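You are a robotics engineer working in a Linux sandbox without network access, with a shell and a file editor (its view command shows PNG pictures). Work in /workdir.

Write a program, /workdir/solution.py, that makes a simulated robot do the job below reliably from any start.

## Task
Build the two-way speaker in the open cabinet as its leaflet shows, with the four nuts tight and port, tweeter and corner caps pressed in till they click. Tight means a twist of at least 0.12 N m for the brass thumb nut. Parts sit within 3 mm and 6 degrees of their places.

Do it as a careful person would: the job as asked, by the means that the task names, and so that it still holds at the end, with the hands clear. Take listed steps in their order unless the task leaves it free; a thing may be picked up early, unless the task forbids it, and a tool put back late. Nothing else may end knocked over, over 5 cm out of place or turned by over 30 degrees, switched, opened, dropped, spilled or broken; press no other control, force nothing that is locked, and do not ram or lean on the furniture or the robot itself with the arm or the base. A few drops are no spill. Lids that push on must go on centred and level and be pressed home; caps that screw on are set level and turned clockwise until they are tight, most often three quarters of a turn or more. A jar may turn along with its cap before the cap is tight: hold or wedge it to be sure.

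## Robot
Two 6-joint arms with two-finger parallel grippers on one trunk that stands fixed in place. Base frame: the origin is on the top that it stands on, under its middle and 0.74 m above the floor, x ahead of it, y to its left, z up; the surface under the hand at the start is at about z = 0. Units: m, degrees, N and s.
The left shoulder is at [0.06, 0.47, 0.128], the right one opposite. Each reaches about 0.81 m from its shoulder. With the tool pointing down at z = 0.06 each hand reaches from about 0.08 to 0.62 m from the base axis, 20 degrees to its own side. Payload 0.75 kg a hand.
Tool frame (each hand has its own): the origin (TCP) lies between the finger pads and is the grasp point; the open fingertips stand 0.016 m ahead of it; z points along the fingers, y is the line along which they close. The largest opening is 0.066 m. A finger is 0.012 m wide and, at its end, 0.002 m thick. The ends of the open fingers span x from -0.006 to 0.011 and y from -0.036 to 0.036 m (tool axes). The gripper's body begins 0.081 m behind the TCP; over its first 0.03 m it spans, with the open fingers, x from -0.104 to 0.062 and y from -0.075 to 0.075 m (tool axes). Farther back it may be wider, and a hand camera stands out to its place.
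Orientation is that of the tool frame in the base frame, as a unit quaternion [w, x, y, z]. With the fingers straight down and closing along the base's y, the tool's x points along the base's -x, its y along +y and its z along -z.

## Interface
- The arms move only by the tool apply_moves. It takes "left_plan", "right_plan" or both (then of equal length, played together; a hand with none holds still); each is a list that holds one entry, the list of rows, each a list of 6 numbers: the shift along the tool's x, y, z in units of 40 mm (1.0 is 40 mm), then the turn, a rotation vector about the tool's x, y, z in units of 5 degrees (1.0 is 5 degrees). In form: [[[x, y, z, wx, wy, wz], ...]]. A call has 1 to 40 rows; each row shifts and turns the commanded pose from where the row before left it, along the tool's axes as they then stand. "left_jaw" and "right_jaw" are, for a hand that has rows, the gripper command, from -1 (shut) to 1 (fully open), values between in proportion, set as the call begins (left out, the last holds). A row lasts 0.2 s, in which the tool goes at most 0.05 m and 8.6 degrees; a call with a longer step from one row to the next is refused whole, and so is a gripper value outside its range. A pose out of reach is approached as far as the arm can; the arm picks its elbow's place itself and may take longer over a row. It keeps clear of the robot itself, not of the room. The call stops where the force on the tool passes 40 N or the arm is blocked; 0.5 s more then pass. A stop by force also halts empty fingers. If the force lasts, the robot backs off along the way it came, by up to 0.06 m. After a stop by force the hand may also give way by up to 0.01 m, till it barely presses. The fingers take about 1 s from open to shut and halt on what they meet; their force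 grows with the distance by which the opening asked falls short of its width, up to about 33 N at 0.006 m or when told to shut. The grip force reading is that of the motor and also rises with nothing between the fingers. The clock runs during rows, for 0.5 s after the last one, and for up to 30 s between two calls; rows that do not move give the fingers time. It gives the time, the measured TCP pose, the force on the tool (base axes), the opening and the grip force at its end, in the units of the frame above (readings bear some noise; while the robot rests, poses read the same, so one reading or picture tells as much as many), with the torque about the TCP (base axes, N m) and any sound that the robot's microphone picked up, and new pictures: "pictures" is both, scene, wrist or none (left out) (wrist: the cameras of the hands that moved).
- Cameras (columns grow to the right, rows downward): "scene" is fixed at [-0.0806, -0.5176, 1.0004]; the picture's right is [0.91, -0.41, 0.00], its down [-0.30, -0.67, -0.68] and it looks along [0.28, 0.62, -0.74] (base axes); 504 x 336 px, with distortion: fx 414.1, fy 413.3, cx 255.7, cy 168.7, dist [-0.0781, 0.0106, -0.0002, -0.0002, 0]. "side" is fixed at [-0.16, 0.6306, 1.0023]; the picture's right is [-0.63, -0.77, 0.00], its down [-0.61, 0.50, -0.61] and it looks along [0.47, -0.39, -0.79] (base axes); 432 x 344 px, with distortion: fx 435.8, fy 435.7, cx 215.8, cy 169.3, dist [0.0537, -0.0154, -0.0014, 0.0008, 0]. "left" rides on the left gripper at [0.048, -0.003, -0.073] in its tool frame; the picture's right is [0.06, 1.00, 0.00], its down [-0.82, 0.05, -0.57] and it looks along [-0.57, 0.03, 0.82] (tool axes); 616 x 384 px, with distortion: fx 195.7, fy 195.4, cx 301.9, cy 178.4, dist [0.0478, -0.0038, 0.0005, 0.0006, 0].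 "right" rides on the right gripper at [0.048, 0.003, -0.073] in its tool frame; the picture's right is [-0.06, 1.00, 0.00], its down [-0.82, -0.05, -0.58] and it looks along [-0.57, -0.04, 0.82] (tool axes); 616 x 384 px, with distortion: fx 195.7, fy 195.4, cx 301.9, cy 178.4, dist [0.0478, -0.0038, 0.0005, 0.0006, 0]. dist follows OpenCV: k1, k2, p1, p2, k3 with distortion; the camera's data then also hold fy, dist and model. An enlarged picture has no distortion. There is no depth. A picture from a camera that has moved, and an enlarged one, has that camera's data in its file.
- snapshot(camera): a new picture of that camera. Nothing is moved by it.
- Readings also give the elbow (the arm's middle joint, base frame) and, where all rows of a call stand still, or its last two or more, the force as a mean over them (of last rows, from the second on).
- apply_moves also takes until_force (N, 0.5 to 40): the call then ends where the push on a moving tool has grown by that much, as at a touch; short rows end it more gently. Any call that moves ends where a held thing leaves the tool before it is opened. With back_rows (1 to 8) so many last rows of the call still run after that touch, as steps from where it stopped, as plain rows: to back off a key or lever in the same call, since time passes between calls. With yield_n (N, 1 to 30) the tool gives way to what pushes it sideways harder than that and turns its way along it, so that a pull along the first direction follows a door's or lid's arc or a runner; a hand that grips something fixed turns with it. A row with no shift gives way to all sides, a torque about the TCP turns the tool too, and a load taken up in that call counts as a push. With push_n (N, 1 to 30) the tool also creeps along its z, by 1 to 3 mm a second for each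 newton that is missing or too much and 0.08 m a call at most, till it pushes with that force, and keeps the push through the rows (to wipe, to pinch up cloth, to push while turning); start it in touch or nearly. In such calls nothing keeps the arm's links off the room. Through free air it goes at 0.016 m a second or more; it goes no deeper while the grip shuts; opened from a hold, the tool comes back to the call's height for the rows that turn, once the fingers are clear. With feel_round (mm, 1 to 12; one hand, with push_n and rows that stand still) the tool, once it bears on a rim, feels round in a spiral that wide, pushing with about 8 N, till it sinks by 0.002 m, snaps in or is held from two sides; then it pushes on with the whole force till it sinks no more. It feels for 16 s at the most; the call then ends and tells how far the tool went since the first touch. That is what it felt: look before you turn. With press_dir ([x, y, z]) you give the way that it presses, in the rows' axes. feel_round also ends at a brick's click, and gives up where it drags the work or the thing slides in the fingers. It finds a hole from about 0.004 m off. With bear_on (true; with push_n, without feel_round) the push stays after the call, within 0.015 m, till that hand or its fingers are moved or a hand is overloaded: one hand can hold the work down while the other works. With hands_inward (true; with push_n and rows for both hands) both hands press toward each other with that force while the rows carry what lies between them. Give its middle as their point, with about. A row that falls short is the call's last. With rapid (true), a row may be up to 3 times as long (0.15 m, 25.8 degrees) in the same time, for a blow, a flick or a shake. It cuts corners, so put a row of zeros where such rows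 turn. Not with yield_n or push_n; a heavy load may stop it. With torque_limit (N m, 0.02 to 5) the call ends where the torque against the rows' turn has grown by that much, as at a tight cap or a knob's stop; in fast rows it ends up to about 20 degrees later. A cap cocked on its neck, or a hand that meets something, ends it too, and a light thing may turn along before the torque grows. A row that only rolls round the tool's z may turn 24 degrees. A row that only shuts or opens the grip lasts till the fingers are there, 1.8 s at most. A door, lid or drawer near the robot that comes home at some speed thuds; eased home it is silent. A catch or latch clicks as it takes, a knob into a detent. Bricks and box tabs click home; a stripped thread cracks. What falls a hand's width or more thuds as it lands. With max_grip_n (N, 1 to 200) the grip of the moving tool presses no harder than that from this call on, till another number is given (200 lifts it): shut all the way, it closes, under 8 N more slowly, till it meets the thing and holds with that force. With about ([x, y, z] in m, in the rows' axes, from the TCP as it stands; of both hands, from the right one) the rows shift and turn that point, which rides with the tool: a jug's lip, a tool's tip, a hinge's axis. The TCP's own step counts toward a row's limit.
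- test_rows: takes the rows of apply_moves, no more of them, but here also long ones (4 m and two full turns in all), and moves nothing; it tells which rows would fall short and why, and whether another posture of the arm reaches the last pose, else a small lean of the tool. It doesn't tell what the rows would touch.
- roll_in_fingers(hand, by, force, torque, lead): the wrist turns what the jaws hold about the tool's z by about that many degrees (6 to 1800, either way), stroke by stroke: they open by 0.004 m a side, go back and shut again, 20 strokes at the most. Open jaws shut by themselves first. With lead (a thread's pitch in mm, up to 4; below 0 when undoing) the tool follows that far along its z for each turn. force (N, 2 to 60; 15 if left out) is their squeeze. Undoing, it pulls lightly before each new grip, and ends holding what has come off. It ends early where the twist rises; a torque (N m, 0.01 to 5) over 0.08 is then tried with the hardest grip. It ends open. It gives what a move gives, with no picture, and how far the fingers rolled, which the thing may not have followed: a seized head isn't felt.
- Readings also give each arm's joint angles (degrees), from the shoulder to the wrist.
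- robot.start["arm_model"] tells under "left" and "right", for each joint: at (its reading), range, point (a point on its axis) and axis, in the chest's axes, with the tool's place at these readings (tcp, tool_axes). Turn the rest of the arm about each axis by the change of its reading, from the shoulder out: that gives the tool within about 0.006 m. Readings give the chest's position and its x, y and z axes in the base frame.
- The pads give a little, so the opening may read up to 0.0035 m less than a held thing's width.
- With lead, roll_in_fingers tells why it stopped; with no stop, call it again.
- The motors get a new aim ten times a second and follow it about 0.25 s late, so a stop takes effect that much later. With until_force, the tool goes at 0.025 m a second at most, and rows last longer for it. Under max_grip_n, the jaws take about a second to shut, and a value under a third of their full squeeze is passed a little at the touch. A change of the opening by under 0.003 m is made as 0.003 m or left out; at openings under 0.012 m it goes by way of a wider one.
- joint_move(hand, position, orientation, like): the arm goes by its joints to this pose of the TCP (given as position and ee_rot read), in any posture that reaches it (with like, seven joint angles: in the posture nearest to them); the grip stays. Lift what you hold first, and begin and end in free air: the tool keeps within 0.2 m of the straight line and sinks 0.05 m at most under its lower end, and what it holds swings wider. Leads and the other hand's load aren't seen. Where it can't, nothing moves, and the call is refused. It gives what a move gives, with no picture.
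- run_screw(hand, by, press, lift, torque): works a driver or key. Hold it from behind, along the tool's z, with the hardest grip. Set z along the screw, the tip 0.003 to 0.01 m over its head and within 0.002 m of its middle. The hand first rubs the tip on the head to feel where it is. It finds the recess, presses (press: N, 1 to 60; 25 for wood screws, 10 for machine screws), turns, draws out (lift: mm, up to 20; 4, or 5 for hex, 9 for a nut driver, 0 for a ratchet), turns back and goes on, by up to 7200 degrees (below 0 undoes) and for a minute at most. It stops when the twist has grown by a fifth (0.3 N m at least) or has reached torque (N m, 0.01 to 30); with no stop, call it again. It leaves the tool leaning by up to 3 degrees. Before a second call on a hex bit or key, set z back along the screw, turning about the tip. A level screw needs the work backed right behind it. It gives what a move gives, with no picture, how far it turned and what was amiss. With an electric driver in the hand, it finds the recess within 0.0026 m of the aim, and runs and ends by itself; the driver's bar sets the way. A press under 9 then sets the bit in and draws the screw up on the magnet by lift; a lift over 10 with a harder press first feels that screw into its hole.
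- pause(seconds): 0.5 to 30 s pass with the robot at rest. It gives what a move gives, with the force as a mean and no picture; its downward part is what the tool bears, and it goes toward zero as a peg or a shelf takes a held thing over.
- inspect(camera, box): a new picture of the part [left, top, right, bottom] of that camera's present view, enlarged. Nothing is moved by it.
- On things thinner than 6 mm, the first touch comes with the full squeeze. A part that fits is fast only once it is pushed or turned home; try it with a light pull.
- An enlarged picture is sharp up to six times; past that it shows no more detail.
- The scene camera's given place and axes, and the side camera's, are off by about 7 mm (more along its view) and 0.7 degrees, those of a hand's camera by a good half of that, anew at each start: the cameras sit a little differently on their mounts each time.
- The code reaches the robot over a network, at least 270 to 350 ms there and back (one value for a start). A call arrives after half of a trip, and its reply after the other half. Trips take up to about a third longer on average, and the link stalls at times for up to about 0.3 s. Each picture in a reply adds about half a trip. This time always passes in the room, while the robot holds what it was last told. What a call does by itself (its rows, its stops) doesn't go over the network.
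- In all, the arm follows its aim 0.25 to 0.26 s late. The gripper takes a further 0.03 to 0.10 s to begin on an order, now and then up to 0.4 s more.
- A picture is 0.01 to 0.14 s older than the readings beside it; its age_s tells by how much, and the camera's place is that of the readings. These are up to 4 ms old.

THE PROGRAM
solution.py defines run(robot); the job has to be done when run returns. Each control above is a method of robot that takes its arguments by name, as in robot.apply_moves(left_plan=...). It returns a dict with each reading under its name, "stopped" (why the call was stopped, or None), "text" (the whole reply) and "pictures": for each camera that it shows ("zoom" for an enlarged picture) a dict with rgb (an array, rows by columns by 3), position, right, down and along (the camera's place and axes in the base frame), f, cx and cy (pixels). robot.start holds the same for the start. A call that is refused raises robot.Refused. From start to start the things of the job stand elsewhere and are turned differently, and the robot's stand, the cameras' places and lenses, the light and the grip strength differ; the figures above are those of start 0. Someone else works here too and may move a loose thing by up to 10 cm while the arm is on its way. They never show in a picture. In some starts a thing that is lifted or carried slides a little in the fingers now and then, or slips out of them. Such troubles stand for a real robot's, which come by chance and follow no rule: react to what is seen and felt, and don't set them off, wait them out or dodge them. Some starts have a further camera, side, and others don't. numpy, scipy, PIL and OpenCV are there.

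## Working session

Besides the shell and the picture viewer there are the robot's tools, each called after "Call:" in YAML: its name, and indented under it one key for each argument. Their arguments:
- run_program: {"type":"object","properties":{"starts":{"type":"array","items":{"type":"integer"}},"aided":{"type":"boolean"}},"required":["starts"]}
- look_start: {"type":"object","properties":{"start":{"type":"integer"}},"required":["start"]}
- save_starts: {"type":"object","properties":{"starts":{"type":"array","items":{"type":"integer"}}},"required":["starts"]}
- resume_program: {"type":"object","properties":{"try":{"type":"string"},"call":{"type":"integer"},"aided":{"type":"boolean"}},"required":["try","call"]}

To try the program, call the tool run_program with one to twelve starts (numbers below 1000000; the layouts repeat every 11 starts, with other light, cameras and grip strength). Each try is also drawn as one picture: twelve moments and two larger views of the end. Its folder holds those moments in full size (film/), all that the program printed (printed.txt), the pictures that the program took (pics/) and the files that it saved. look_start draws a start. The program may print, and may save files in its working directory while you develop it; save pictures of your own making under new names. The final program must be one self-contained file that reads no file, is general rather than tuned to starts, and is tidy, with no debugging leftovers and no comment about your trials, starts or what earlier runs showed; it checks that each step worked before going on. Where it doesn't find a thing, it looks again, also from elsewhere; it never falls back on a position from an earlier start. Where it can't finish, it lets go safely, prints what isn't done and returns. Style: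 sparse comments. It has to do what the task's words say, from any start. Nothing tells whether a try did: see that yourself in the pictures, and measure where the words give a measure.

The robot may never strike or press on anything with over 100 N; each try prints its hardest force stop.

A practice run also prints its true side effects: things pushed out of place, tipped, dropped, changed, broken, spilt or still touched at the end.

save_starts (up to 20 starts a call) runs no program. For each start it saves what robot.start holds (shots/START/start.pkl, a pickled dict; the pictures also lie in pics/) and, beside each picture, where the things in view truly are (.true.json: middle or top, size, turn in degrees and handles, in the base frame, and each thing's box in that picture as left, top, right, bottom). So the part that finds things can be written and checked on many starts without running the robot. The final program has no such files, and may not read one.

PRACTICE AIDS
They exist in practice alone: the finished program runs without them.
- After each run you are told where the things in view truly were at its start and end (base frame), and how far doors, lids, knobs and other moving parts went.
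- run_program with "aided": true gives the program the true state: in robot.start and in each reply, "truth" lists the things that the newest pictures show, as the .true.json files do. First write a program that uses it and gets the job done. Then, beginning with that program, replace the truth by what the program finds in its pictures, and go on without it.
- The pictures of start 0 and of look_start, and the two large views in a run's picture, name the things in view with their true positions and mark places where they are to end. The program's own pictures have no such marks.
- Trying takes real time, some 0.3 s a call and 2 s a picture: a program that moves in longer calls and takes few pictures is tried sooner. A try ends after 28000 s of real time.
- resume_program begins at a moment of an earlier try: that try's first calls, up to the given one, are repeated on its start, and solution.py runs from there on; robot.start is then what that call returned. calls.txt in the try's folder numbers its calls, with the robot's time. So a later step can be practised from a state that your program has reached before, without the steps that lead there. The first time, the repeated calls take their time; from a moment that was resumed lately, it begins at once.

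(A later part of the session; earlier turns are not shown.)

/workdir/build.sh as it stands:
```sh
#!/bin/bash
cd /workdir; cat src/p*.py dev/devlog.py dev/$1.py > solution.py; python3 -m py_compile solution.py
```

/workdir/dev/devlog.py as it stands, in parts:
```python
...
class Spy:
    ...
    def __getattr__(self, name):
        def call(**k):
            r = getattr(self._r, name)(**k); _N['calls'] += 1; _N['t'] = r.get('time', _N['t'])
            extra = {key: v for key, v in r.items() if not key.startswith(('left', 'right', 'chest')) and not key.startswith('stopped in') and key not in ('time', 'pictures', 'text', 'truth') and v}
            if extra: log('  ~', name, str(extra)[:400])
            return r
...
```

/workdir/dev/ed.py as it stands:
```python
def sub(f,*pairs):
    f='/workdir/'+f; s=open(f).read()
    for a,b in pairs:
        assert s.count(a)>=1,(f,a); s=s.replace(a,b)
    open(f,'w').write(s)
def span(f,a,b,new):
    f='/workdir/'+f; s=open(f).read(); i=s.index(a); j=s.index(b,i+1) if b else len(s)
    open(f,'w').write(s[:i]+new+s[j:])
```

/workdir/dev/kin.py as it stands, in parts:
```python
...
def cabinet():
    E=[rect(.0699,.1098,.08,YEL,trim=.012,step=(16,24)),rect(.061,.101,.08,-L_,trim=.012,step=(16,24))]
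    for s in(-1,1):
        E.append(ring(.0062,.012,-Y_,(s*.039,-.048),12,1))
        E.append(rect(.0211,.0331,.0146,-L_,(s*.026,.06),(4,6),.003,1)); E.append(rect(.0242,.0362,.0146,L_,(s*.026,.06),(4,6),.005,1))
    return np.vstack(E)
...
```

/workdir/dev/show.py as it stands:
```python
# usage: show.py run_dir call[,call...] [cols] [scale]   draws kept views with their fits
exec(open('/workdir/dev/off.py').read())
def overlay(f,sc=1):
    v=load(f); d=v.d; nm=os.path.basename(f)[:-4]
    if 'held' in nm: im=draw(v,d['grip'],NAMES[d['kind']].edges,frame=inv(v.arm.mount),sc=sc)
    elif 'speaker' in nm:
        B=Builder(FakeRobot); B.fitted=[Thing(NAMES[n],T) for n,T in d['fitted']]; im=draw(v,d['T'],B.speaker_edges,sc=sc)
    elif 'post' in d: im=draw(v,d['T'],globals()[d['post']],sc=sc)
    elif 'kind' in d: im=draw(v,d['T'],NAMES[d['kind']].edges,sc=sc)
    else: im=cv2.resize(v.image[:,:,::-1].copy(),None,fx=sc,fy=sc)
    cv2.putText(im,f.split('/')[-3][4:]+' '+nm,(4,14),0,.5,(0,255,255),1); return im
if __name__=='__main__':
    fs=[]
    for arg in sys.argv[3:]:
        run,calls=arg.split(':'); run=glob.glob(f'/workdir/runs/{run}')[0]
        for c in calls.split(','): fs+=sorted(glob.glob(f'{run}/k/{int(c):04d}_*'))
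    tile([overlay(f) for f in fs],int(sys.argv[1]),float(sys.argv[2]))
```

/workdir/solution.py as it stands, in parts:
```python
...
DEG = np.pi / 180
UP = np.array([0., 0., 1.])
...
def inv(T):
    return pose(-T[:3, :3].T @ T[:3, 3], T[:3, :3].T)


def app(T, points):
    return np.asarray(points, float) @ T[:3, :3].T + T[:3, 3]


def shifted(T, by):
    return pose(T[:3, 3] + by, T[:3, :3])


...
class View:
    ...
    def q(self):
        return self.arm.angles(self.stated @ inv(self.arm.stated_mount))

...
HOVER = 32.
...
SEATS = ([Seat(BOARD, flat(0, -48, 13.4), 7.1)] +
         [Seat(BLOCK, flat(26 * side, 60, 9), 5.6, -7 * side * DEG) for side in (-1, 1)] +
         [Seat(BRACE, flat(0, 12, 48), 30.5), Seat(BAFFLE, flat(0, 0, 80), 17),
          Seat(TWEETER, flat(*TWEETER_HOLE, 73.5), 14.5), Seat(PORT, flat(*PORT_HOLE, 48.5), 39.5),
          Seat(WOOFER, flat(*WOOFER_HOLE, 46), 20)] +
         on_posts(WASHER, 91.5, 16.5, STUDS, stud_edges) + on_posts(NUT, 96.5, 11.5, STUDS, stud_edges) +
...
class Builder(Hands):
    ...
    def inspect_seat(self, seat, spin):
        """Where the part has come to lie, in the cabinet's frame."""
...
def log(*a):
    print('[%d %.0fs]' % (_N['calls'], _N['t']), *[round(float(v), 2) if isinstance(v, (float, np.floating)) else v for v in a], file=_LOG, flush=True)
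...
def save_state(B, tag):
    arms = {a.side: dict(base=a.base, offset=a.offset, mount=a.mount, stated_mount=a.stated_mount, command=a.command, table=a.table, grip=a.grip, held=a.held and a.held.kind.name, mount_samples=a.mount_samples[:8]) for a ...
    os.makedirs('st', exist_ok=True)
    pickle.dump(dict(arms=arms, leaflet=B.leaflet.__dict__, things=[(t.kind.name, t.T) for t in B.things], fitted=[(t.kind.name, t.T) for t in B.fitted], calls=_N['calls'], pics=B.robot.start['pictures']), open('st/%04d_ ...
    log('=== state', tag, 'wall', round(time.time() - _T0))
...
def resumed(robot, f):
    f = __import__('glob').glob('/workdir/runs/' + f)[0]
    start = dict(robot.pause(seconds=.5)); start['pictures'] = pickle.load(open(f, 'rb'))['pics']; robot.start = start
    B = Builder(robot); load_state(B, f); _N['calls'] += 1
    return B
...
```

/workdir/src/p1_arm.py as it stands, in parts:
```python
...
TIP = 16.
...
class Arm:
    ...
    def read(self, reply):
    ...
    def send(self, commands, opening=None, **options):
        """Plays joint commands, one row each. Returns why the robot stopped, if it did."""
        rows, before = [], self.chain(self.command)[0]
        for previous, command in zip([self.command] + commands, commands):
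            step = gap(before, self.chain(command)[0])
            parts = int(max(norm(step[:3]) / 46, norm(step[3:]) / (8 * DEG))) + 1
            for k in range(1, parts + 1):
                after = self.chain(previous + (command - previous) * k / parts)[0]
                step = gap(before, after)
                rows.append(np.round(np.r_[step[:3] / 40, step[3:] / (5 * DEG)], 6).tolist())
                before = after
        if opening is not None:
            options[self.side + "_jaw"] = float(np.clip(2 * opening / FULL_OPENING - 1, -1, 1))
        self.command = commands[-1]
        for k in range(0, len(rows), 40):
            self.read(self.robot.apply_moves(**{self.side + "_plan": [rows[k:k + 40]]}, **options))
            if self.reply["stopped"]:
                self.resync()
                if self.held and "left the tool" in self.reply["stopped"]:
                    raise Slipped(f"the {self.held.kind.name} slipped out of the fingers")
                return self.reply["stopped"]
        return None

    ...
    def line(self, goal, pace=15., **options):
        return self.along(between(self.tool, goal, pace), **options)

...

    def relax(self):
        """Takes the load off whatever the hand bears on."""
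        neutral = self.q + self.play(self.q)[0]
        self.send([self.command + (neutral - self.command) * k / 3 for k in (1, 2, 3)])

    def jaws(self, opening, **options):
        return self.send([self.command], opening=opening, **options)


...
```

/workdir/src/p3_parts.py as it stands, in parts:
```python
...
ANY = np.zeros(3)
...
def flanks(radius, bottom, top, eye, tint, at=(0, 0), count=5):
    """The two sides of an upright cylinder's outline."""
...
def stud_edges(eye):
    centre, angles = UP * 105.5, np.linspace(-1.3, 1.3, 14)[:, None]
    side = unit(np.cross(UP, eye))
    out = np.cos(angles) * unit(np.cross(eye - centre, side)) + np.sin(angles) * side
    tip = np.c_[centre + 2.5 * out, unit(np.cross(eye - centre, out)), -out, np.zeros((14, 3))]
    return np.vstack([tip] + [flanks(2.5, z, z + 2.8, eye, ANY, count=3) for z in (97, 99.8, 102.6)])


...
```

```bash
cd /workdir && grep -v "  settle " runs/018_start0/log.txt | cut -c1-520
```

```text
[483 864s] sight thumb nut 1.0 63 [ 0.8  -0.3   0.11]
[487 871s] take thumb nut left spin 300.0 pitch 0.0 room 25.66 miss 0.55 high 0.27
[488 872s] shut 19.4 32.5
[491 875s] held thumb nut 1.0 41 [-0.32  0.18  0.22] [-0.32  0.24  0.  ]
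[493 881s] held thumb nut 0.98 40 [-0.06 -0.01  0.07] [0.11 0.11 0.  ]
[494 881s] speaker 0.97 84 [-0.09  1.27 -0.17] [-0.19  0.15 -0.07]
[495 881s] post 0.0 0 [0. 0. 0.]
[503 895s] settled 0.7
[504 897s] lower 6.5 [ 0.25 -0.07  0.05] [0.6, -1.5, 2.4] 19.4
[505 897s] held thumb nut 0.98 40 [-0.02  0.    0.09] [ 0.16 -0.08  0.  ]
[506 899s] lower 2 [-0.1  -0.3   2.37] [-0.8, 0.7, 8.3] 19.4
[506 899s] sunk 4.37
[506 899s] === state nutdown wall 371
[507 938s]   ~ roll_in_fingers {'fingers rolled': 180.0, 'strokes': 2}
[507 938s] ['fingers rolled: 180.0', 'strokes: 2']
[507 938s] [ 2.41 -2.66  7.93] [ 41.77  -5.15 115.86  -0.78  68.69 -95.07] 66.0
[508 938s] speaker 1.0 89 [ 1.11 -0.28  0.07] [-0.11  0.17  0.09]
[509 938s] seat thumb nut 0.95 60 [ 0.22 -0.3   3.78] [ 1.24 -0.45 -0.  ]
[509 938s] === state roll wall 436
[509 938s] [ 3.08  1.14  3.95 -0.   -0.01  0.01]
[516 989s]   ~ roll_in_fingers {'stopped': 'the grip shut on nothing', 'fingers rolled': 50.0, 'strokes': 1}
[516 989s] ['fingers rolled: 50.0', 'strokes: 1', 'stopped: the grip shut on nothing']
[516 989s] [ 3.83  1.63 11.69] [ 41.55  -4.25 114.08  -0.83  69.63  33.53] 0.0
[517 989s] speaker 0.61 46 [-0.49 -0.64  0.27] [-0.09 -0.08  0.97]
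[518 989s] seat thumb nut 1.0 24 [-2.29 -1.32  1.49] [ 0.73 -1.6   0.  ]
[518 989s] === state roll wall 497
[518 989s] [ 1.95  5.92  9.71  0.01 -0.01  2.24]
[522 1013s]   ~ apply_moves {'stopped': 'stopped in row 10 (left hand): the force on the tool passed its limit at 40 N (the readings are from after the stop); the commanded pose is now the measured one', 'stops so far': '1, the hardest at 40 N'}
[523 1016s]   ~ roll_in_fingers {'stopped': 'the jaws are shut, and hold nothing', 'stops so far': '1, the hardest at 40 N'}
[523 1016s] ['stops so far: 1, the hardest at 40 N', 'fingers rolled: 0.0', 'strokes: 0', 'stopped: the jaws are shut, and hold nothing']
[523 1016s] [-0.56  3.89 11.  ] [ 40.2   -5.57 115.58   0.21  67.91 -96.7 ] 0.0
[524 1016s] speaker 0.93 74 [-0.18  0.59 -0.65] [ 0.02  0.06 -1.05]
[525 1016s] seat thumb nut 1.0 11 [ 0.69 -0.9   1.29] [0.   1.04 0.  ]
[525 1016s] === state roll wall 632
[526 1019s]   ~ apply_moves {'stops so far': '1, the hardest at 40 N'}
[527 1019s] speaker 0.97 84 [-0.3  -0.35 -0.13] [-0.05  0.12  0.01]
[528 1019s] seat thumb nut 0.94 46 [-0.16 -0.82  4.  ] [ 0.82  0.13 -0.  ]
[528 1019s] === state nut wall 641
[529 1027s]   ~ apply_moves {'stops so far': '1, the hardest at 40 N'}
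[530 1027s] sight corner cap 0.89 34 [0.68 0.37 0.07]
[531 1029s]   ~ apply_moves {'stops so far': '1, the hardest at 40 N'}
[532 1030s]   ~ apply_moves {'stops so far': '1, the hardest at 40 N'}
[533 1032s]   ~ apply_moves {'stops so far': '1, the hardest at 40 N'}
[534 1034s]   ~ apply_moves {'stops so far': '1, the hardest at 40 N'}
[535 1035s]   ~ apply_moves {'stops so far': '1, the hardest at 40 N'}
[536 1037s]   ~ apply_moves {'stops so far': '1, the hardest at 40 N'}
[537 1039s]   ~ apply_moves {'stops so far': '1, the hardest at 40 N'}
[537 1039s] take corner cap left spin 0.0 pitch 0.0 room 23.1 miss 0.55 high -0.41
[538 1040s]   ~ apply_moves {'stops so far': '1, the hardest at 40 N'}
[538 1040s] shut 16.6 33.5
[539 1041s]   ~ apply_moves {'stops so far': '1, the hardest at 40 N'}
[540 1043s]   ~ apply_moves {'stops so far': '1, the hardest at 40 N'}
[541 1043s] held corner cap 1.0 21 [ 0.36  0.2  -0.  ] [ 0.18  0.02 -0.  ]
[542 1051s]   ~ apply_moves {'stops so far': '1, the hardest at 40 N'}
[543 1051s] held corner cap 1.0 21 [ 0.02  0.03 -0.03] [ 0.02 -0.07 -0.  ]
[544 1051s] speaker 0.94 51 [-0.04 -0.09 -0.15] [-0.01  0.11 -0.15]
[545 1051s] post 0.0 0 [ 0.88 -0.    0.  ]
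[546 1054s]   ~ apply_moves {'stops so far': '1, the hardest at 40 N'}
[547 1056s]   ~ apply_moves {'stops so far': '1, the hardest at 40 N'}
[548 1057s]   ~ apply_moves {'stops so far': '1, the hardest at 40 N'}
[549 1059s]   ~ apply_moves {'stops so far': '1, the hardest at 40 N'}
[550 1061s]   ~ apply_moves {'stops so far': '1, the hardest at 40 N'}
[550 1061s] settled 0.49
[551 1063s]   ~ apply_moves {'stops so far': '1, the hardest at 40 N'}
[551 1063s] lower 4 [0.13 0.5  0.24] [0.1, -1.1, 4.0] 16.6
[552 1063s] held corner cap 1.0 21 [-0.01 -0.    0.01] [ 0.02  0.03 -0.  ]
[553 1065s]   ~ apply_moves {'stops so far': '1, the hardest at 40 N'}
[553 1065s] lower -1 [0.68 0.9  3.25] [-1.0, -0.3, 12.4] 16.6
[553 1065s] sunk 2.25
[554 1067s]   ~ apply_moves {'heard': 'snap', 'stops so far': '1, the hardest at 40 N'}
[554 1067s] press [ 60.53 -99.2   89.32] [2.1, -2.0, 17.7] 16.6
[554 1067s] click True
[555 1068s]   ~ apply_moves {'stops so far': '1, the hardest at 40 N'}
[556 1069s]   ~ apply_moves {'stops so far': '1, the hardest at 40 N'}
[557 1071s]   ~ apply_moves {'stops so far': '1, the hardest at 40 N'}
[558 1071s] speaker 0.87 41 [-0.22  0.1   0.13] [-0.01  0.1  -0.06]
[559 1071s] seat corner cap 0.97 37 [0.19 0.84 1.76] [ 1.25 -0.83 -0.  ]
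[559 1071s] === state cap wall 713
[560 1078s]   ~ apply_moves {'stops so far': '1, the hardest at 40 N'}
[561 1078s] sight corner cap 1.0 38 [ 0.63 -0.89  0.08]
[562 1080s]   ~ apply_moves {'stops so far': '1, the hardest at 40 N'}
[563 1082s]   ~ apply_moves {'stops so far': '1, the hardest at 40 N'}
[564 1084s]   ~ apply_moves {'stops so far': '1, the hardest at 40 N'}
[565 1086s]   ~ apply_moves {'stops so far': '1, the hardest at 40 N'}
[565 1086s] take corner cap left spin 300.0 pitch 0.0 room 29.21 miss 0.9 high 0.83
[566 1087s]   ~ apply_moves {'stops so far': '1, the hardest at 40 N'}
[566 1087s] shut 17.0 33.4
[567 1088s]   ~ apply_moves {'stops so far': '1, the hardest at 40 N'}
[568 1090s]   ~ apply_moves {'stops so far': '1, the hardest at 40 N'}
[569 1090s] held corner cap 1.0 21 [-0.14  0.19  0.17] [ 0.15  0.33 -0.  ]
[570 1096s]   ~ apply_moves {'stops so far': '1, the hardest at 40 N'}
[571 1096s] held corner cap 0.95 20 [-0.04  0.02  0.05] [ 0.03  0.09 -0.  ]
[572 1096s] speaker 1.0 67 [-0.69  0.05  1.82] [ 0.05 -0.18  0.61]
[573 1096s] post 0.93 28 [0.56 0.43 0.  ]
[574 1099s]   ~ apply_moves {'stops so far': '1, the hardest at 40 N'}
[575 1101s]   ~ apply_moves {'stops so far': '1, the hardest at 40 N'}
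[576 1102s]   ~ apply_moves {'stops so far': '1, the hardest at 40 N'}
[577 1104s]   ~ apply_moves {'stops so far': '1, the hardest at 40 N'}
[578 1106s]   ~ apply_moves {'stops so far': '1, the hardest at 40 N'}
[579 1107s]   ~ apply_moves {'stops so far': '1, the hardest at 40 N'}
[580 1109s]   ~ apply_moves {'stops so far': '1, the hardest at 40 N'}
[581 1110s]   ~ apply_moves {'stops so far': '1, the hardest at 40 N'}
[581 1110s] settled 0.54
[582 1112s]   ~ apply_moves {'stops so far': '1, the hardest at 40 N'}
[582 1112s] lower 4 [-0.49  0.33  2.57] [1.3, -2.2, 5.0] 17.0
[583 1114s]   ~ apply_moves {'stops so far': '1, the hardest at 40 N'}
[584 1114s] held corner cap 0.9 19 [-0.02  0.01  0.03] [-0.01  0.08  0.  ]
[585 1114s] speaker 0.98 62 [-0.45 -0.71 -0.09] [ 0.03 -0.15  0.08]
[586 1114s] post 0.0 0 [0. 0. 0.]
[587 1117s]   ~ apply_moves {'stops so far': '1, the hardest at 40 N'}
[588 1119s]   ~ apply_moves {'stops so far': '1, the hardest at 40 N'}
[589 1121s]   ~ apply_moves {'stops so far': '1, the hardest at 40 N'}
[590 1122s]   ~ apply_moves {'stops so far': '1, the hardest at 40 N'}
[591 1124s]   ~ apply_moves {'stops so far': '1, the hardest at 40 N'}
[592 1126s]   ~ apply_moves {'stops so far': '1, the hardest at 40 N'}
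[592 1126s] settled 0.15
[593 1128s]   ~ apply_moves {'stops so far': '1, the hardest at 40 N'}
[593 1128s] lower 4 [ 0.59  0.26 -0.97] [-1.9, 0.1, 1.0] 17.0
[594 1128s] held corner cap 0.86 18 [ 0.02 -0.01 -0.08] [ 0.19 -0.09 -0.  ]
[595 1130s]   ~ apply_moves {'stops so far': '1, the hardest at 40 N'}
[595 1130s] lower -1 [0.84 0.95 2.53] [1.4, -1.7, 14.9] 17.0
[595 1130s] sunk 1.53
[596 1132s]   ~ apply_moves {'stops so far': '1, the hardest at 40 N'}
[596 1132s] press [ 60.93 100.94  89.44] [-0.5, 0.5, 13.9] 17.0
[597 1134s]   ~ apply_moves {'stops so far': '1, the hardest at 40 N'}
[597 1134s] press [ 60.84 100.86  89.26] [-1.1, 0.2, 17.2] 17.0
[598 1135s]   ~ apply_moves {'stops so far': '1, the hardest at 40 N'}
[598 1135s] press [ 60.82 100.72  89.05] [4.5, -3.0, 22.7] 17.0
[599 1137s]   ~ apply_moves {'heard': 'snap', 'stops so far': '1, the hardest at 40 N'}
[599 1137s] press [ 61.02 100.82  88.09] [3.9, -2.1, 24.1] 17.0
[599 1137s] click True
[600 1138s]   ~ apply_moves {'stops so far': '1, the hardest at 40 N'}
[601 1140s]   ~ apply_moves {'stops so far': '1, the hardest at 40 N'}
[602 1142s]   ~ apply_moves {'stops so far': '1, the hardest at 40 N'}
[603 1142s] speaker 1.0 63 [ 0.03  0.12 -0.1 ] [-0.   -0.1  -0.14]
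[604 1142s] seat corner cap 1.0 38 [ 0.65 -0.1   1.35] [-0.34 -0.67 -0.  ]
[604 1142s] === state cap wall 824
```

```bash
cd /workdir && sed -i "s/key.startswith('stopped in')/key.startswith(('stopped in', 'stops so'))/" dev/devlog.py && python3 dev/show.py 3 .7 018_start0:493,494,495,543,545,573,572,559,604; grep -E "^\[5(0[7-9]|1[0-9]|2[0-3]) .*settle" runs/018_start0/log.txt
```

```text
[512 944s]   settle [-0.56  0.44 -0.27] [ 0.04 -0.02 -0.03 -0.07 -0.13 -0.02] [ 40.89  -4.7  116.1   -0.27  67.74 -96.97]
[515 948s]   settle [-0.74 -0.47 -0.9 ] [-0.04 -0.04 -0.14 -0.17  0.15 -0.16] [ 40.8   -4.72 115.99  -0.37  68.02 -97.11]
```

View /tmp/m.png

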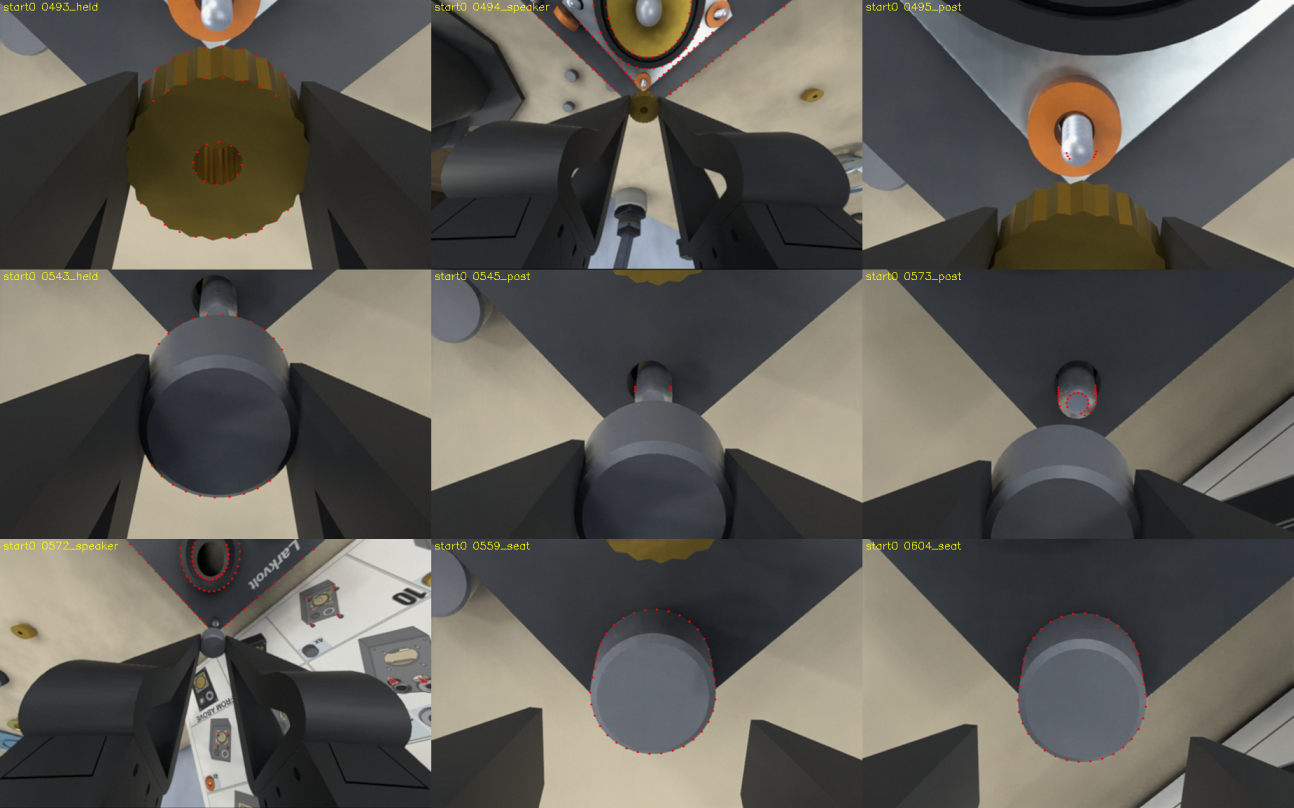

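```bash
cd /workdir && python3 - <<'E'
exec(open('dev/ed.py').read())
sub('src/p3_parts.py',("np.vstack([tip] + [flanks(2.5, z, z + 2.8, eye, ANY, count=3) for z in (97, 99.8, 102.6)])","np.vstack([tip, flanks(2.5, 97, 105.5, eye, ANY, count=9)])"))
sub('src/p1_arm.py',('''    def relax(self):''','''    def roll(self, angle, pace, **options):
        """Turns the last joint alone, clockwise as seen from behind the hand, by at most pace in a row."""
        count = int(abs(angle) / pace) + 1
        rows = [[0, 0, 0, 0, 0, float(angle / count / (5 * DEG))]] * count
        self.command = self.command - [0, 0, 0, 0, 0, self.sign * angle]
        return self.run_rows(rows, options)

    def relax(self):'''),
('''        self.command = commands[-1]
        for k in range''','''        self.command = commands[-1]
        return self.run_rows(rows, options)

    def run_rows(self, rows, options):
        for k in range'''))
E
cat > dev/e9.py <<'E'
def main(robot):
    B=resumed(robot,'018_start0/st/0506*'); a=B.left; seat=SEATS[13]; a.held=None
    def rep(tag): log(tag,app(inv(B.cabinet.T@seat.T)@a.tool,(0,0,TIP)),a.q/DEG,a.reply['left_moment'],a.reply['left_ft_force'],a.opening,a.reply['left_finger_force'])
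    rep('start'); total=0
    a.roll(a.q[5]+160*DEG,23*DEG); rep('first'); total+=65
    for k in range(8):
        a.jaws(29); rep('open')
        a.roll(a.q[5]-150*DEG,23*DEG); rep('back')
        a.jaws(0); rep('shut')
        q0=a.q[5]
        if k<4:
            st=a.roll(300*DEG,23*DEG,torque_limit=.1); rep('turn')
        else:
            for j in range(15):
                st=a.roll(20*DEG,7*DEG,torque_limit=.15); log(round(total+(q0-a.q[5])/DEG),a.reply['left_moment'],(a.command-a.q)[5]/DEG)
                if st or abs(a.reply['left_moment'][2])>.2: st=True; break
        total+=(q0-a.q[5])/DEG; log('total',total)
        if st: break
        if k==3: save_state(B,'four')
    rep('end'); save_state(B,'end')
    for j in range(4):
        q0=a.q[5]; st=a.roll(10*DEG,2*DEG,torque_limit=.2); log((q0-a.q[5])/DEG,a.reply['left_moment'],(a.command-a.q)[5]/DEG)
        if st or abs(a.reply['left_moment'][2])>.25: break
    a.relax(); a.jaws(29); a.line(shifted(a.tool,UP*HOVER),8,rest=1); B.inspect_seat(seat,0)
E
./build.sh e9 && python3 -c "import ast;ast.parse(open('solution.py').read())"
```

```text
(no output)
```

Call:
resume_program:
  try: "runs/018_start0"
  call: 506

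```text
start 0: the program ran to its end; ended at 1040 s after 82 calls; force stops 0; side effects: none; picture: runs/019_start0/film.png
truly, at the start (base frame, m): open speaker cabinet middle [0.378, 0.306, 0.049], turned -92.0 degrees; crossover board middle [0.084, 0.141, 0.013], turned 17.0 degrees; wooden brace middle [0.478, 0.625, 0.015], turned -180.0 degrees; damping block middle [0.257, 0.179, 0.015], turned 60.0 degrees; damping block middle [0.483, 0.115, 0.015], turned -120.0 degrees; speaker baffle middle [0.395, 0.513, 0.022], turned -92.0 degrees; square woofer middle [0.373, 0.147, 0.028], turned -95.0 degrees; orange washer middle [0.178, 0.181, 0.003], turned -175.0 degrees; orange washer middle [0.283, -0.08, 0.003], turned -157.0 degrees; orange washer middle [0.177, 0.016, 0.003], turned -62.0 degrees; orange washer middle [0.168, 0.132, 0.003], turned 95.0 degrees; port tube middle [0.363, 0.009, 0.024], turned 180.0 degrees; dome tweeter middle [0.344, -0.078, 0.014], turned 179.0 degrees; brass thumb nut middle [0.312, -0.002, 0.006], turned 174.0 degrees; grey corner cap middle [0.203, 0.334, 0.007], turned -37.0 degrees; brass thumb nut middle [0.226, 0.079, 0.006], turned -62.0 degrees
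truly, at the end (base frame, m): open speaker cabinet middle [0.38, 0.307, 0.049], turned -91.0 degrees; speaker baffle middle [0.38, 0.306, 0.094], turned -91.0 degrees; square woofer middle [0.34, 0.307, 0.075], turned -92.0 degrees; orange washer middle [0.29, 0.346, 0.097], turned -94.0 degrees; orange washer middle [0.376, 0.268, 0.095], turned 114.0 degrees; port tube middle [0.441, 0.273, 0.073], turned 148.0 degrees; dome tweeter middle [0.442, 0.333, 0.089], turned -137.0 degrees; brass thumb nut middle [0.312, -0.002, 0.006], turned 174.0 degrees; grey corner cap middle [0.203, 0.334, 0.007], turned -37.0 degrees; brass thumb nut middle [0.226, 0.079, 0.006], turned -62.0 degrees; grey corner cap middle [0.238, 0.281, 0.007], turned -145.0 degrees; brass thumb nut middle [0.301, 0.27, 0.103], turned 20.0 degrees; grey corner cap middle [0.148, 0.308, 0.007], turned -28.0 degrees; brass thumb nut middle [0.47, 0.039, 0.006], turned -173.0 degrees; grey corner cap middle [0.223, 0.477, 0.007], turned -76.0 degrees; baffle rest middle [0.314, 0.458, 0.006], turned -87.0 degrees
```

```bash
cd /workdir && grep -v "  settle " runs/019_start0/log.txt | cut -c1-320
```

```text
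[507 900s] start [ 0.81 -0.49  9.34] [ 40.64  -5.25 116.67  -0.06  67.44 -97.18] [0.07, 0.26, 0.03] [-1.2, 0.7, 10.1] 19.4 32.4
[508 902s] first [ 0.56 -0.62  9.17] [  40.68   -5.24  116.69   -0.21   67.44 -159.19] [-0.06, -0.03, 0.04] [-4.1, 4.8, 9.2] 19.4 32.8
[509 903s] open [0.57 0.49 7.09] [  40.69   -4.84  116.67   -0.19   67.14 -159.99] [0.13, 0.17, -0.01] [0.7, -0.1, 3.5] 29.4 0.1
[510 907s] back [0.85 0.52 6.28] [ 40.72  -4.75 116.74  -0.17  67.03 148.94] [0.1, 0.04, -0.04] [0.4, -1.6, 2.3] 29.4 0.2
[511 908s] shut [0.63 0.47 6.25] [ 40.69  -4.73 116.73  -0.19  67.05 149.43] [-0.02, -0.06, -0.04] [-0.1, 1.0, 1.9] 19.6 32.7
[512 912s] turn [-0.09  0.11  5.52] [  40.62   -4.65  116.78   -0.29   67.04 -149.6 ] [0.06, -0.11, -0.01] [0.4, 0.5, -0.2] 19.6 32.9
[512 912s] total 364.02
[513 913s] open [-0.1   0.1   5.44] [  40.61   -4.64  116.79   -0.28   67.03 -149.98] [-0.09, -0.11, -0.02] [-1.3, 1.5, 1.1] 29.6 0.0
[514 916s] back [0.97 0.31 5.34] [ 40.63  -4.6  116.76  -0.01  67.03 148.7 ] [0.04, 0.0, 0.0] [0.8, 1.0, 1.7] 29.6 0.2
[515 918s] shut [0.64 0.46 5.24] [ 40.66  -4.6  116.79  -0.14  66.94 149.51] [0.07, 0.12, -0.04] [1.6, -2.3, 4.9] 19.6 33.0
[516 921s] turn [ 0.15 -0.11  4.64] [  40.64   -4.63  116.94   -0.27   66.86 -149.38] [0.02, -0.15, 0.0] [1.6, 0.8, 0.0] 19.4 33.1
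[516 921s] total 662.91
[517 922s] open [ 0.15 -0.63  4.68] [  40.64   -4.61  116.92   -0.28   67.03 -149.97] [-0.1, -0.11, 0.0] [-1.2, 1.7, -0.1] 29.4 0.1
[518 926s] back [ 1.54 -0.26  4.02] [ 40.77  -4.56 116.99  -0.07  66.85 149.25] [0.11, 0.14, 0.02] [1.7, -1.5, 2.8] 29.4 0.2
[519 927s] shut [ 1.05 -0.23  3.94] [ 40.76  -4.54 116.99  -0.2   66.83 149.62] [0.03, 0.0, 0.02] [-0.2, 0.5, 1.3] 19.2 33.4
[520 931s] turn [0.1  0.11 3.8 ] [  40.64   -4.54  117.02   -0.28   66.67 -149.59] [-0.02, -0.15, 0.0] [0.3, 0.3, 0.1] 19.2 33.0
[520 931s] total 962.12
[521 932s] open [ 0.35 -1.06  3.62] [  40.61   -4.49  117.     -0.19   67.01 -150.1 ] [-0.14, -0.16, 0.04] [-2.0, 1.5, -1.5] 29.2 0.0
[522 936s] back [ 1.07 -1.03  3.7 ] [ 40.7   -4.5  117.    -0.11  67.02 149.01] [0.14, 0.1, -0.05] [-0.1, -0.5, 1.2] 29.2 0.0
[523 937s] shut [ 0.72 -0.92  3.65] [ 40.68  -4.51 117.02  -0.19  66.96 149.71] [0.0, 0.1, -0.09] [0.3, -1.0, 0.8] 19.4 33.3
[524 941s] turn [ 0.62 -0.67  3.69] [  40.72   -4.5   117.     -0.27   66.92 -149.08] [0.08, -0.07, 0.02] [-0.1, 0.4, 0.9] 19.2 33.1
[524 941s] total 1260.91
[524 941s] === state four wall 147
[525 942s] open [ 1.5  -0.48  3.64] [  40.76   -4.5   117.01   -0.08   66.87 -150.11] [-0.06, -0.01, 0.0] [-0.7, 0.2, 0.8] 29.2 0.1
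[526 946s] back [ 1.33 -0.46  3.66] [ 40.74  -4.51 117.02  -0.09  66.86 149.43] [0.02, 0.03, 0.01] [0.8, 0.1, 1.3] 29.2 0.1
[527 947s] shut [ 1.04 -0.47  3.66] [ 40.73  -4.51 117.01  -0.16  66.86 150.13] [-0.06, 0.01, -0.01] [-1.1, 0.8, -0.2] 19.2 33.2
[528 948s] 1280 [0.11, -0.22, 0.06] -0.8
[529 950s] 1300 [-0.04, -0.27, 0.03] -1.03
[530 951s] 1320 [-0.1, -0.24, 0.01] -0.91
[531 952s] 1340 [0.03, -0.08, 0.05] -0.82
[532 954s] 1360 [0.04, 0.02, 0.1] -0.8
[533 955s] 1380 [-0.05, -0.07, 0.08] -0.92
[534 957s] 1401 [-0.06, -0.17, 0.06] -0.69
[535 958s] 1421 [-0.04, -0.11, 0.05] -0.61
[536 960s] 1440 [0.02, -0.17, 0.06] -1.01
[537 961s] 1460 [0.01, -0.19, 0.06] -1.21
[538 963s] 1480 [0.04, -0.14, 0.04] -0.9
[539 964s] 1500 [-0.13, -0.14, 0.03] -1.12
[540 966s] 1520 [-0.13, -0.12, 0.03] -1.01
[541 967s] 1540 [-0.1, -0.1, 0.05] -0.89
[542 968s] 1560 [0.09, 0.02, 0.08] -1.0
[542 968s] total 1560.22
[543 970s] open [ 1.38 -0.2   3.62] [  40.74   -4.49  117.     -0.07   66.81 -149.8 ] [0.15, 0.15, 0.04] [0.6, -1.5, 1.6] 29.2 0.1
[544 973s] back [ 1.27 -1.31  3.42] [ 40.76  -4.48 117.04  -0.16  67.05 148.8 ] [0.07, 0.01, -0.01] [-1.0, -0.1, 0.8] 29.2 0.1
[545 975s] shut [ 1.19 -1.2   3.42] [ 40.62  -4.47 117.02   0.03  67.03 149.06] [0.04, -0.17, -0.05] [-0.6, -1.1, 2.4] 19.4 33.1
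[546 976s] 1579 [-0.02, -0.23, 0.05] -0.91
[547 978s] 1599 [0.01, -0.15, 0.04] -0.68
[548 979s] 1619 [-0.16, -0.28, 0.01] -0.78
[549 980s] 1639 [-0.11, -0.18, 0.06] -0.92
[550 982s] 1659 [-0.07, -0.16, -0.01] -0.39
[551 983s] 1679 [-0.03, -0.12, 0.07] -0.5
[552 985s] 1699 [0.09, 0.02, 0.05] -0.71
[553 986s] 1719 [0.01, -0.12, 0.06] -0.72
[554 988s] 1739 [0.01, -0.17, 0.07] -0.82
[555 989s] 1759 [-0.05, -0.2, 0.06] -0.92
[556 990s] 1779 [-0.07, -0.21, 0.05] -0.79
[557 992s] 1799 [-0.09, -0.2, 0.05] -0.42
[558 993s] 1819 [-0.08, -0.05, 0.01] -0.71
[559 995s] 1839 [0.12, -0.02, 0.04] -0.43
[560 996s] 1859 [0.04, -0.04, 0.07] -0.78
[560 996s] total 1858.89
[561 998s] open [ 1.41 -1.1   3.45] [  40.72   -4.48  117.02   -0.06   67.01 -150.19] [-0.09, -0.05, -0.01] [-1.6, 2.9, -0.5] 29.2 0.2
[562 1001s] back [ 1.47 -1.09  3.46] [ 40.74  -4.48 117.03  -0.08  67.01 148.84] [0.05, 0.07, -0.03] [-0.1, -0.3, 1.4] 29.2 0.1
[563 1002s] shut [ 1.2  -1.1   3.46] [ 40.75  -4.48 117.02  -0.16  67.01 149.51] [-0.02, -0.01, -0.04] [-0.3, 0.5, 0.6] 19.2 33.3
[564 1004s] 1878 [0.01, -0.27, 0.03] -0.72
[565 1005s] 1898 [-0.09, -0.26, 0.07] -0.71
[566 1007s] 1918 [-0.01, -0.14, 0.04] -0.69
[567 1008s] 1938 [0.01, -0.07, 0.04] -0.43
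[568 1010s] 1958 [-0.12, -0.11, 0.02] -0.22
[569 1011s] 1978 [-0.04, -0.1, 0.0] -0.51
[570 1012s] 1998 [-0.03, -0.07, -0.01] -0.53
[571 1014s] 2018 [-0.03, -0.08, 0.08] -0.62
[572 1015s] 2038 [-0.03, -0.14, 0.04] -0.43
[573 1017s] 2058 [0.08, -0.19, 0.05] -0.42
[574 1018s] 2078 [-0.01, -0.18, 0.04] -0.71
[575 1020s] 2098 [0.0, -0.21, 0.03] -0.21
[576 1021s] 2118 [-0.09, -0.13, 0.07] -0.46
[577 1023s] 2138 [-0.09, -0.09, 0.02] -0.66
[578 1024s] 2158 [0.05, -0.05, 0.15] -0.73
[578 1024s] total 2157.88
[579 1025s] open [ 1.36 -1.    3.32] [  40.72   -4.47  117.05   -0.07   66.95 -150.5 ] [-0.11, 0.0, -0.02] [-2.2, 2.2, -1.4] 29.2 0.1
[580 1029s] back [ 1.6  -0.97  3.33] [ 40.78  -4.48 117.05  -0.1   66.94 149.04] [0.04, 0.01, -0.02] [-1.2, 0.5, 0.9] 29.2 0.1
[581 1030s] shut [ 1.33 -0.98  3.33] [ 40.71  -4.48 117.05  -0.06  66.94 149.63] [-0.03, -0.09, -0.11] [-2.0, 1.3, 1.6] 19.2 32.6
[582 1032s]   ~ apply_moves {'stopped': 'stopped in row 3 (left hand): the torque grew by the amount asked; the commanded pose is now the measured one'}
[582 1032s] 2171 [-0.03, 0.13, -0.2] 0.0
[582 1032s] total 2171.08
[582 1032s] end [ 1.33 -0.97  3.42] [ 40.85  -4.49 117.05  -0.28  66.94 136.43] [-0.03, 0.13, -0.2] [-0.2, 0.2, -0.3] 19.2 32.9
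[582 1032s] === state end wall 487
[583 1034s]   ~ apply_moves {'stopped': 'stopped in row 4 (left hand): the torque grew by the amount asked; the commanded pose is now the measured one'}
[583 1034s] 3.84 [-0.1, 0.17, -0.07] 0.0
[587 1038s] speaker 0.86 118 [ 0.77 -1.15 -0.68] [ 0.06 -0.29 -0.23]
[588 1038s] seat thumb nut 1.0 63 [ 0.03 -0.97  0.18] [ 0.7 -0.3 -0. ]
```

```bash
cd /workdir && cat > dev/e9.py <<'E'
def main(robot):
    B=resumed(robot,'019_start0/st/0524*'); a=B.left; seat=SEATS[13]; a.held=None; total=1261
    def regrip(q,w):
        a.jaws(29); a.roll(a.q[5]-q*DEG,23*DEG); a.jaws(w); log('shut',a.opening,a.reply['left_finger_force'],a.reply['left_moment'])
    for ang in(300,300,260):
        regrip(150,17); q0=a.q[5]; a.roll(ang*DEG,23*DEG); total+=(q0-a.q[5])/DEG; log('total',total,a.reply['left_moment'],a.opening)
    regrip(150,0)
    for j in range(40):
        q0=a.q[5]; st=a.roll(4*DEG,4.1*DEG,**({'pictures':'wrist'} if j%8==7 else {})); total+=(q0-a.q[5])/DEG
        t=[x for x in a.reply.get('truth',[]) if 'nut' in x['name'] and x['centre'][2]>.05 or 'cabinet' in x['name']] if j%8==7 else ''
        log(round(total,1),a.reply['left_moment'][2],round((a.command-a.q)[5]/DEG,2),a.opening,t)
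    regrip(150,17); a.roll(100*DEG,23*DEG); log('light',a.reply['left_moment'],(a.command-a.q)[5]/DEG)
    regrip(150,18.5); a.roll(100*DEG,23*DEG); log('light',a.reply['left_moment'],(a.command-a.q)[5]/DEG)
    a.jaws(29); a.line(shifted(a.tool,UP*HOVER),8,rest=1); B.inspect_seat(seat,0)
E
./build.sh e9
```

```text
(no output)
```

Call:
resume_program:
  try: "runs/019_start0"
  call: 524
  aided: true

```text
start 0: the program ran to its end; ended at 1036 s after 68 calls; force stops 0; side effects: none; picture: runs/020_start0/film.png
truly, at the start (base frame, m): open speaker cabinet middle [0.378, 0.306, 0.049], turned -92.0 degrees; crossover board middle [0.084, 0.141, 0.013], turned 17.0 degrees; wooden brace middle [0.478, 0.625, 0.015], turned -180.0 degrees; damping block middle [0.257, 0.179, 0.015], turned 60.0 degrees; damping block middle [0.483, 0.115, 0.015], turned -120.0 degrees; speaker baffle middle [0.395, 0.513, 0.022], turned -92.0 degrees; square woofer middle [0.373, 0.147, 0.028], turned -95.0 degrees; orange washer middle [0.178, 0.181, 0.003], turned -175.0 degrees; orange washer middle [0.283, -0.08, 0.003], turned -157.0 degrees; orange washer middle [0.177, 0.016, 0.003], turned -62.0 degrees; orange washer middle [0.168, 0.132, 0.003], turned 95.0 degrees; port tube middle [0.363, 0.009, 0.024], turned 180.0 degrees; dome tweeter middle [0.344, -0.078, 0.014], turned 179.0 degrees; brass thumb nut middle [0.312, -0.002, 0.006], turned 174.0 degrees; grey corner cap middle [0.203, 0.334, 0.007], turned -37.0 degrees; brass thumb nut middle [0.226, 0.079, 0.006], turned -62.0 degrees
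truly, at the end (base frame, m): open speaker cabinet middle [0.395, 0.32, 0.049], turned -95.0 degrees; speaker baffle middle [0.395, 0.32, 0.094], turned -95.0 degrees; square woofer middle [0.356, 0.323, 0.075], turned -95.0 degrees; orange washer middle [0.308, 0.367, 0.097], turned -97.0 degrees; orange washer middle [0.389, 0.283, 0.095], turned 110.0 degrees; orange washer middle [0.396, 0.358, 0.095], turned 55.0 degrees; orange washer middle [0.314, 0.289, 0.094], turned 31.0 degrees; port tube middle [0.454, 0.283, 0.073], turned 145.0 degrees; dome tweeter middle [0.459, 0.343, 0.089], turned -141.0 degrees; brass thumb nut middle [0.312, -0.002, 0.006], turned 174.0 degrees; grey corner cap middle [0.203, 0.334, 0.007], turned -37.0 degrees; brass thumb nut middle [0.226, 0.079, 0.006], turned -62.0 degrees; grey corner cap middle [0.238, 0.281, 0.007], turned -145.0 degrees; brass thumb nut middle [0.314, 0.289, 0.103], turned 4.0 degrees; grey corner cap middle [0.148, 0.308, 0.007], turned -28.0 degrees; brass thumb nut middle [0.47, 0.039, 0.006], turned -173.0 degrees
```

```bash
cd /workdir && grep -v "  settle " runs/020_start0/log.txt | cut -c1-420
```

```text
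[528 948s] shut 19.6 15.4 [0.03, -0.1, -0.01]
[529 952s] total 1560.01 [0.11, -0.04, 0.03] 19.6
[532 958s] shut 19.6 13.3 [0.18, 0.04, -0.06]
[533 962s] total 1858.9 [0.12, -0.03, -0.01] 19.6
[536 968s] shut 19.6 12.5 [0.04, 0.21, 0.0]
[537 971s] total 2118.15 [0.1, 0.02, 0.05] 19.6
[540 977s] shut 19.8 32.9 [-0.07, 0.0, -0.03]
[541 978s] 2121.8 0.0 -0.74 19.8 
[542 979s] 2125.5 0.08 -0.95 19.8 
[543 980s] 2129.6 0.04 -0.93 19.8 
[544 981s] 2133.6 -0.01 -0.94 19.8 
[545 982s] 2137.8 0.01 -0.73 19.8 
[546 983s] 2141.7 0.03 -0.82 19.8 
[547 984s] 2145.5 0.0 -1.04 19.8 
[548 985s] 2149.6 0.05 -0.85 19.8 [{'name': 'open speaker cabinet', 'centre': [0.38, 0.307, 0.049], 'size': [0.14, 0.22, 0.097], 'yaw': -91.0, 'tilt': 0, 'foot_top_z': [0.0, 0.097]}, {'name': 'brass thumb nut', 'centre': [0.301, 0.269, 0.103], 'size': [0.021, 0.021, 0.012], 'yaw': 46.0, 'tilt': 0, 'foot_top_z': [0.097, 0.109]}]
[549 986s] 2153.4 0.07 -1.13 19.8 
[550 987s] 2157.4 0.14 -1.08 19.8 
[551 988s] 2161.4 0.16 -1.15 19.8 
[552 989s] 2165.0 0.15 -1.54 19.8 
[553 990s] 2169.0 0.23 -1.53 19.8 
[554 991s] 2172.7 0.22 -1.76 19.8 
[555 992s] 2176.7 0.27 -1.84 19.8 
[556 993s] 2180.8 0.26 -1.67 19.8 [{'name': 'open speaker cabinet', 'centre': [0.38, 0.307, 0.049], 'size': [0.14, 0.22, 0.097], 'yaw': -91.0, 'tilt': 0, 'foot_top_z': [0.0, 0.097]}, {'name': 'brass thumb nut', 'centre': [0.301, 0.269, 0.103], 'size': [0.021, 0.021, 0.012], 'yaw': 19.0, 'tilt': 0, 'foot_top_z': [0.097, 0.109]}]
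[557 994s] 2185.0 0.16 -1.45 19.8 
[558 996s] 2189.4 0.17 -1.13 19.6 
[559 997s] 2193.1 0.12 -1.42 19.4 
[560 998s] 2196.7 0.28 -1.84 19.2 
[561 999s] 2200.8 0.29 -1.66 19.4 
[562 1000s] 2204.6 0.36 -1.92 19.4 
[563 1001s] 2208.4 0.36 -2.07 19.4 
[564 1002s] 2212.7 0.28 -1.82 19.6 [{'name': 'open speaker cabinet', 'centre': [0.38, 0.306, 0.049], 'size': [0.14, 0.22, 0.097], 'yaw': -91.0, 'tilt': 0, 'foot_top_z': [0.0, 0.097]}, {'name': 'brass thumb nut', 'centre': [0.301, 0.269, 0.103], 'size': [0.021, 0.021, 0.012], 'yaw': 10.0, 'tilt': 0, 'foot_top_z': [0.097, 0.109]}]
[565 1003s] 2217.0 0.29 -1.53 19.6 
[566 1004s] 2221.6 0.18 -0.86 19.4 
[567 1005s] 2225.5 0.21 -1.01 19.2 
[568 1006s] 2229.2 0.25 -1.26 19.0 
[569 1007s] 2232.9 0.33 -1.63 19.2 
[570 1008s] 2237.6 0.16 -0.93 18.6 
[571 1009s] 2241.9 0.05 -0.62 17.8 
[572 1010s] 2245.8 0.14 -0.74 17.6 [{'name': 'open speaker cabinet', 'centre': [0.383, 0.305, 0.049], 'size': [0.14, 0.22, 0.097], 'yaw': -91.0, 'tilt': 0, 'foot_top_z': [0.0, 0.097]}, {'name': 'brass thumb nut', 'centre': [0.305, 0.267, 0.103], 'size': [0.021, 0.021, 0.012], 'yaw': 9.0, 'tilt': 0, 'foot_top_z': [0.097, 0.109]}]
[573 1011s] 2249.3 0.22 -1.16 17.2 
[574 1012s] 2253.2 0.23 -1.33 16.6 
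[575 1013s] 2257.3 0.2 -1.21 15.0 
[576 1014s] 2261.1 0.22 -1.42 14.4 
[577 1016s] 2264.9 0.23 -1.62 13.6 
[578 1016s] 2270.0 0.04 -0.53 11.2 
[579 1018s] 2273.9 0.05 -0.56 10.0 
[580 1019s] 2277.5 0.12 -1.04 9.2 [{'name': 'open speaker cabinet', 'centre': [0.385, 0.302, 0.049], 'size': [0.14, 0.22, 0.097], 'yaw': -90.0, 'tilt': 0, 'foot_top_z': [0.0, 0.097]}, {'name': 'brass thumb nut', 'centre': [0.308, 0.263, 0.103], 'size': [0.021, 0.021, 0.012], 'yaw': 10.0, 'tilt': 0, 'foot_top_z': [0.097, 0.109]}]
[583 1024s] shut 17.2 0.1 [-0.06, -0.01, -0.02]
[584 1025s] light [-0.01, -0.05, 0.02] -0.97
[587 1030s] shut 18.4 0.2 [-0.04, 0.0, 0.0]
[588 1032s] light [-0.08, -0.09, 0.01] -0.61
[591 1035s] speaker 0.68 145 [-12.94  12.91  -0.29] [ 0.01 -0.48 -3.95]
[592 1035s] seat thumb nut 0.98 45 [-0.79  0.04  0.09] [ 0.48 -0.74  0.  ]
```

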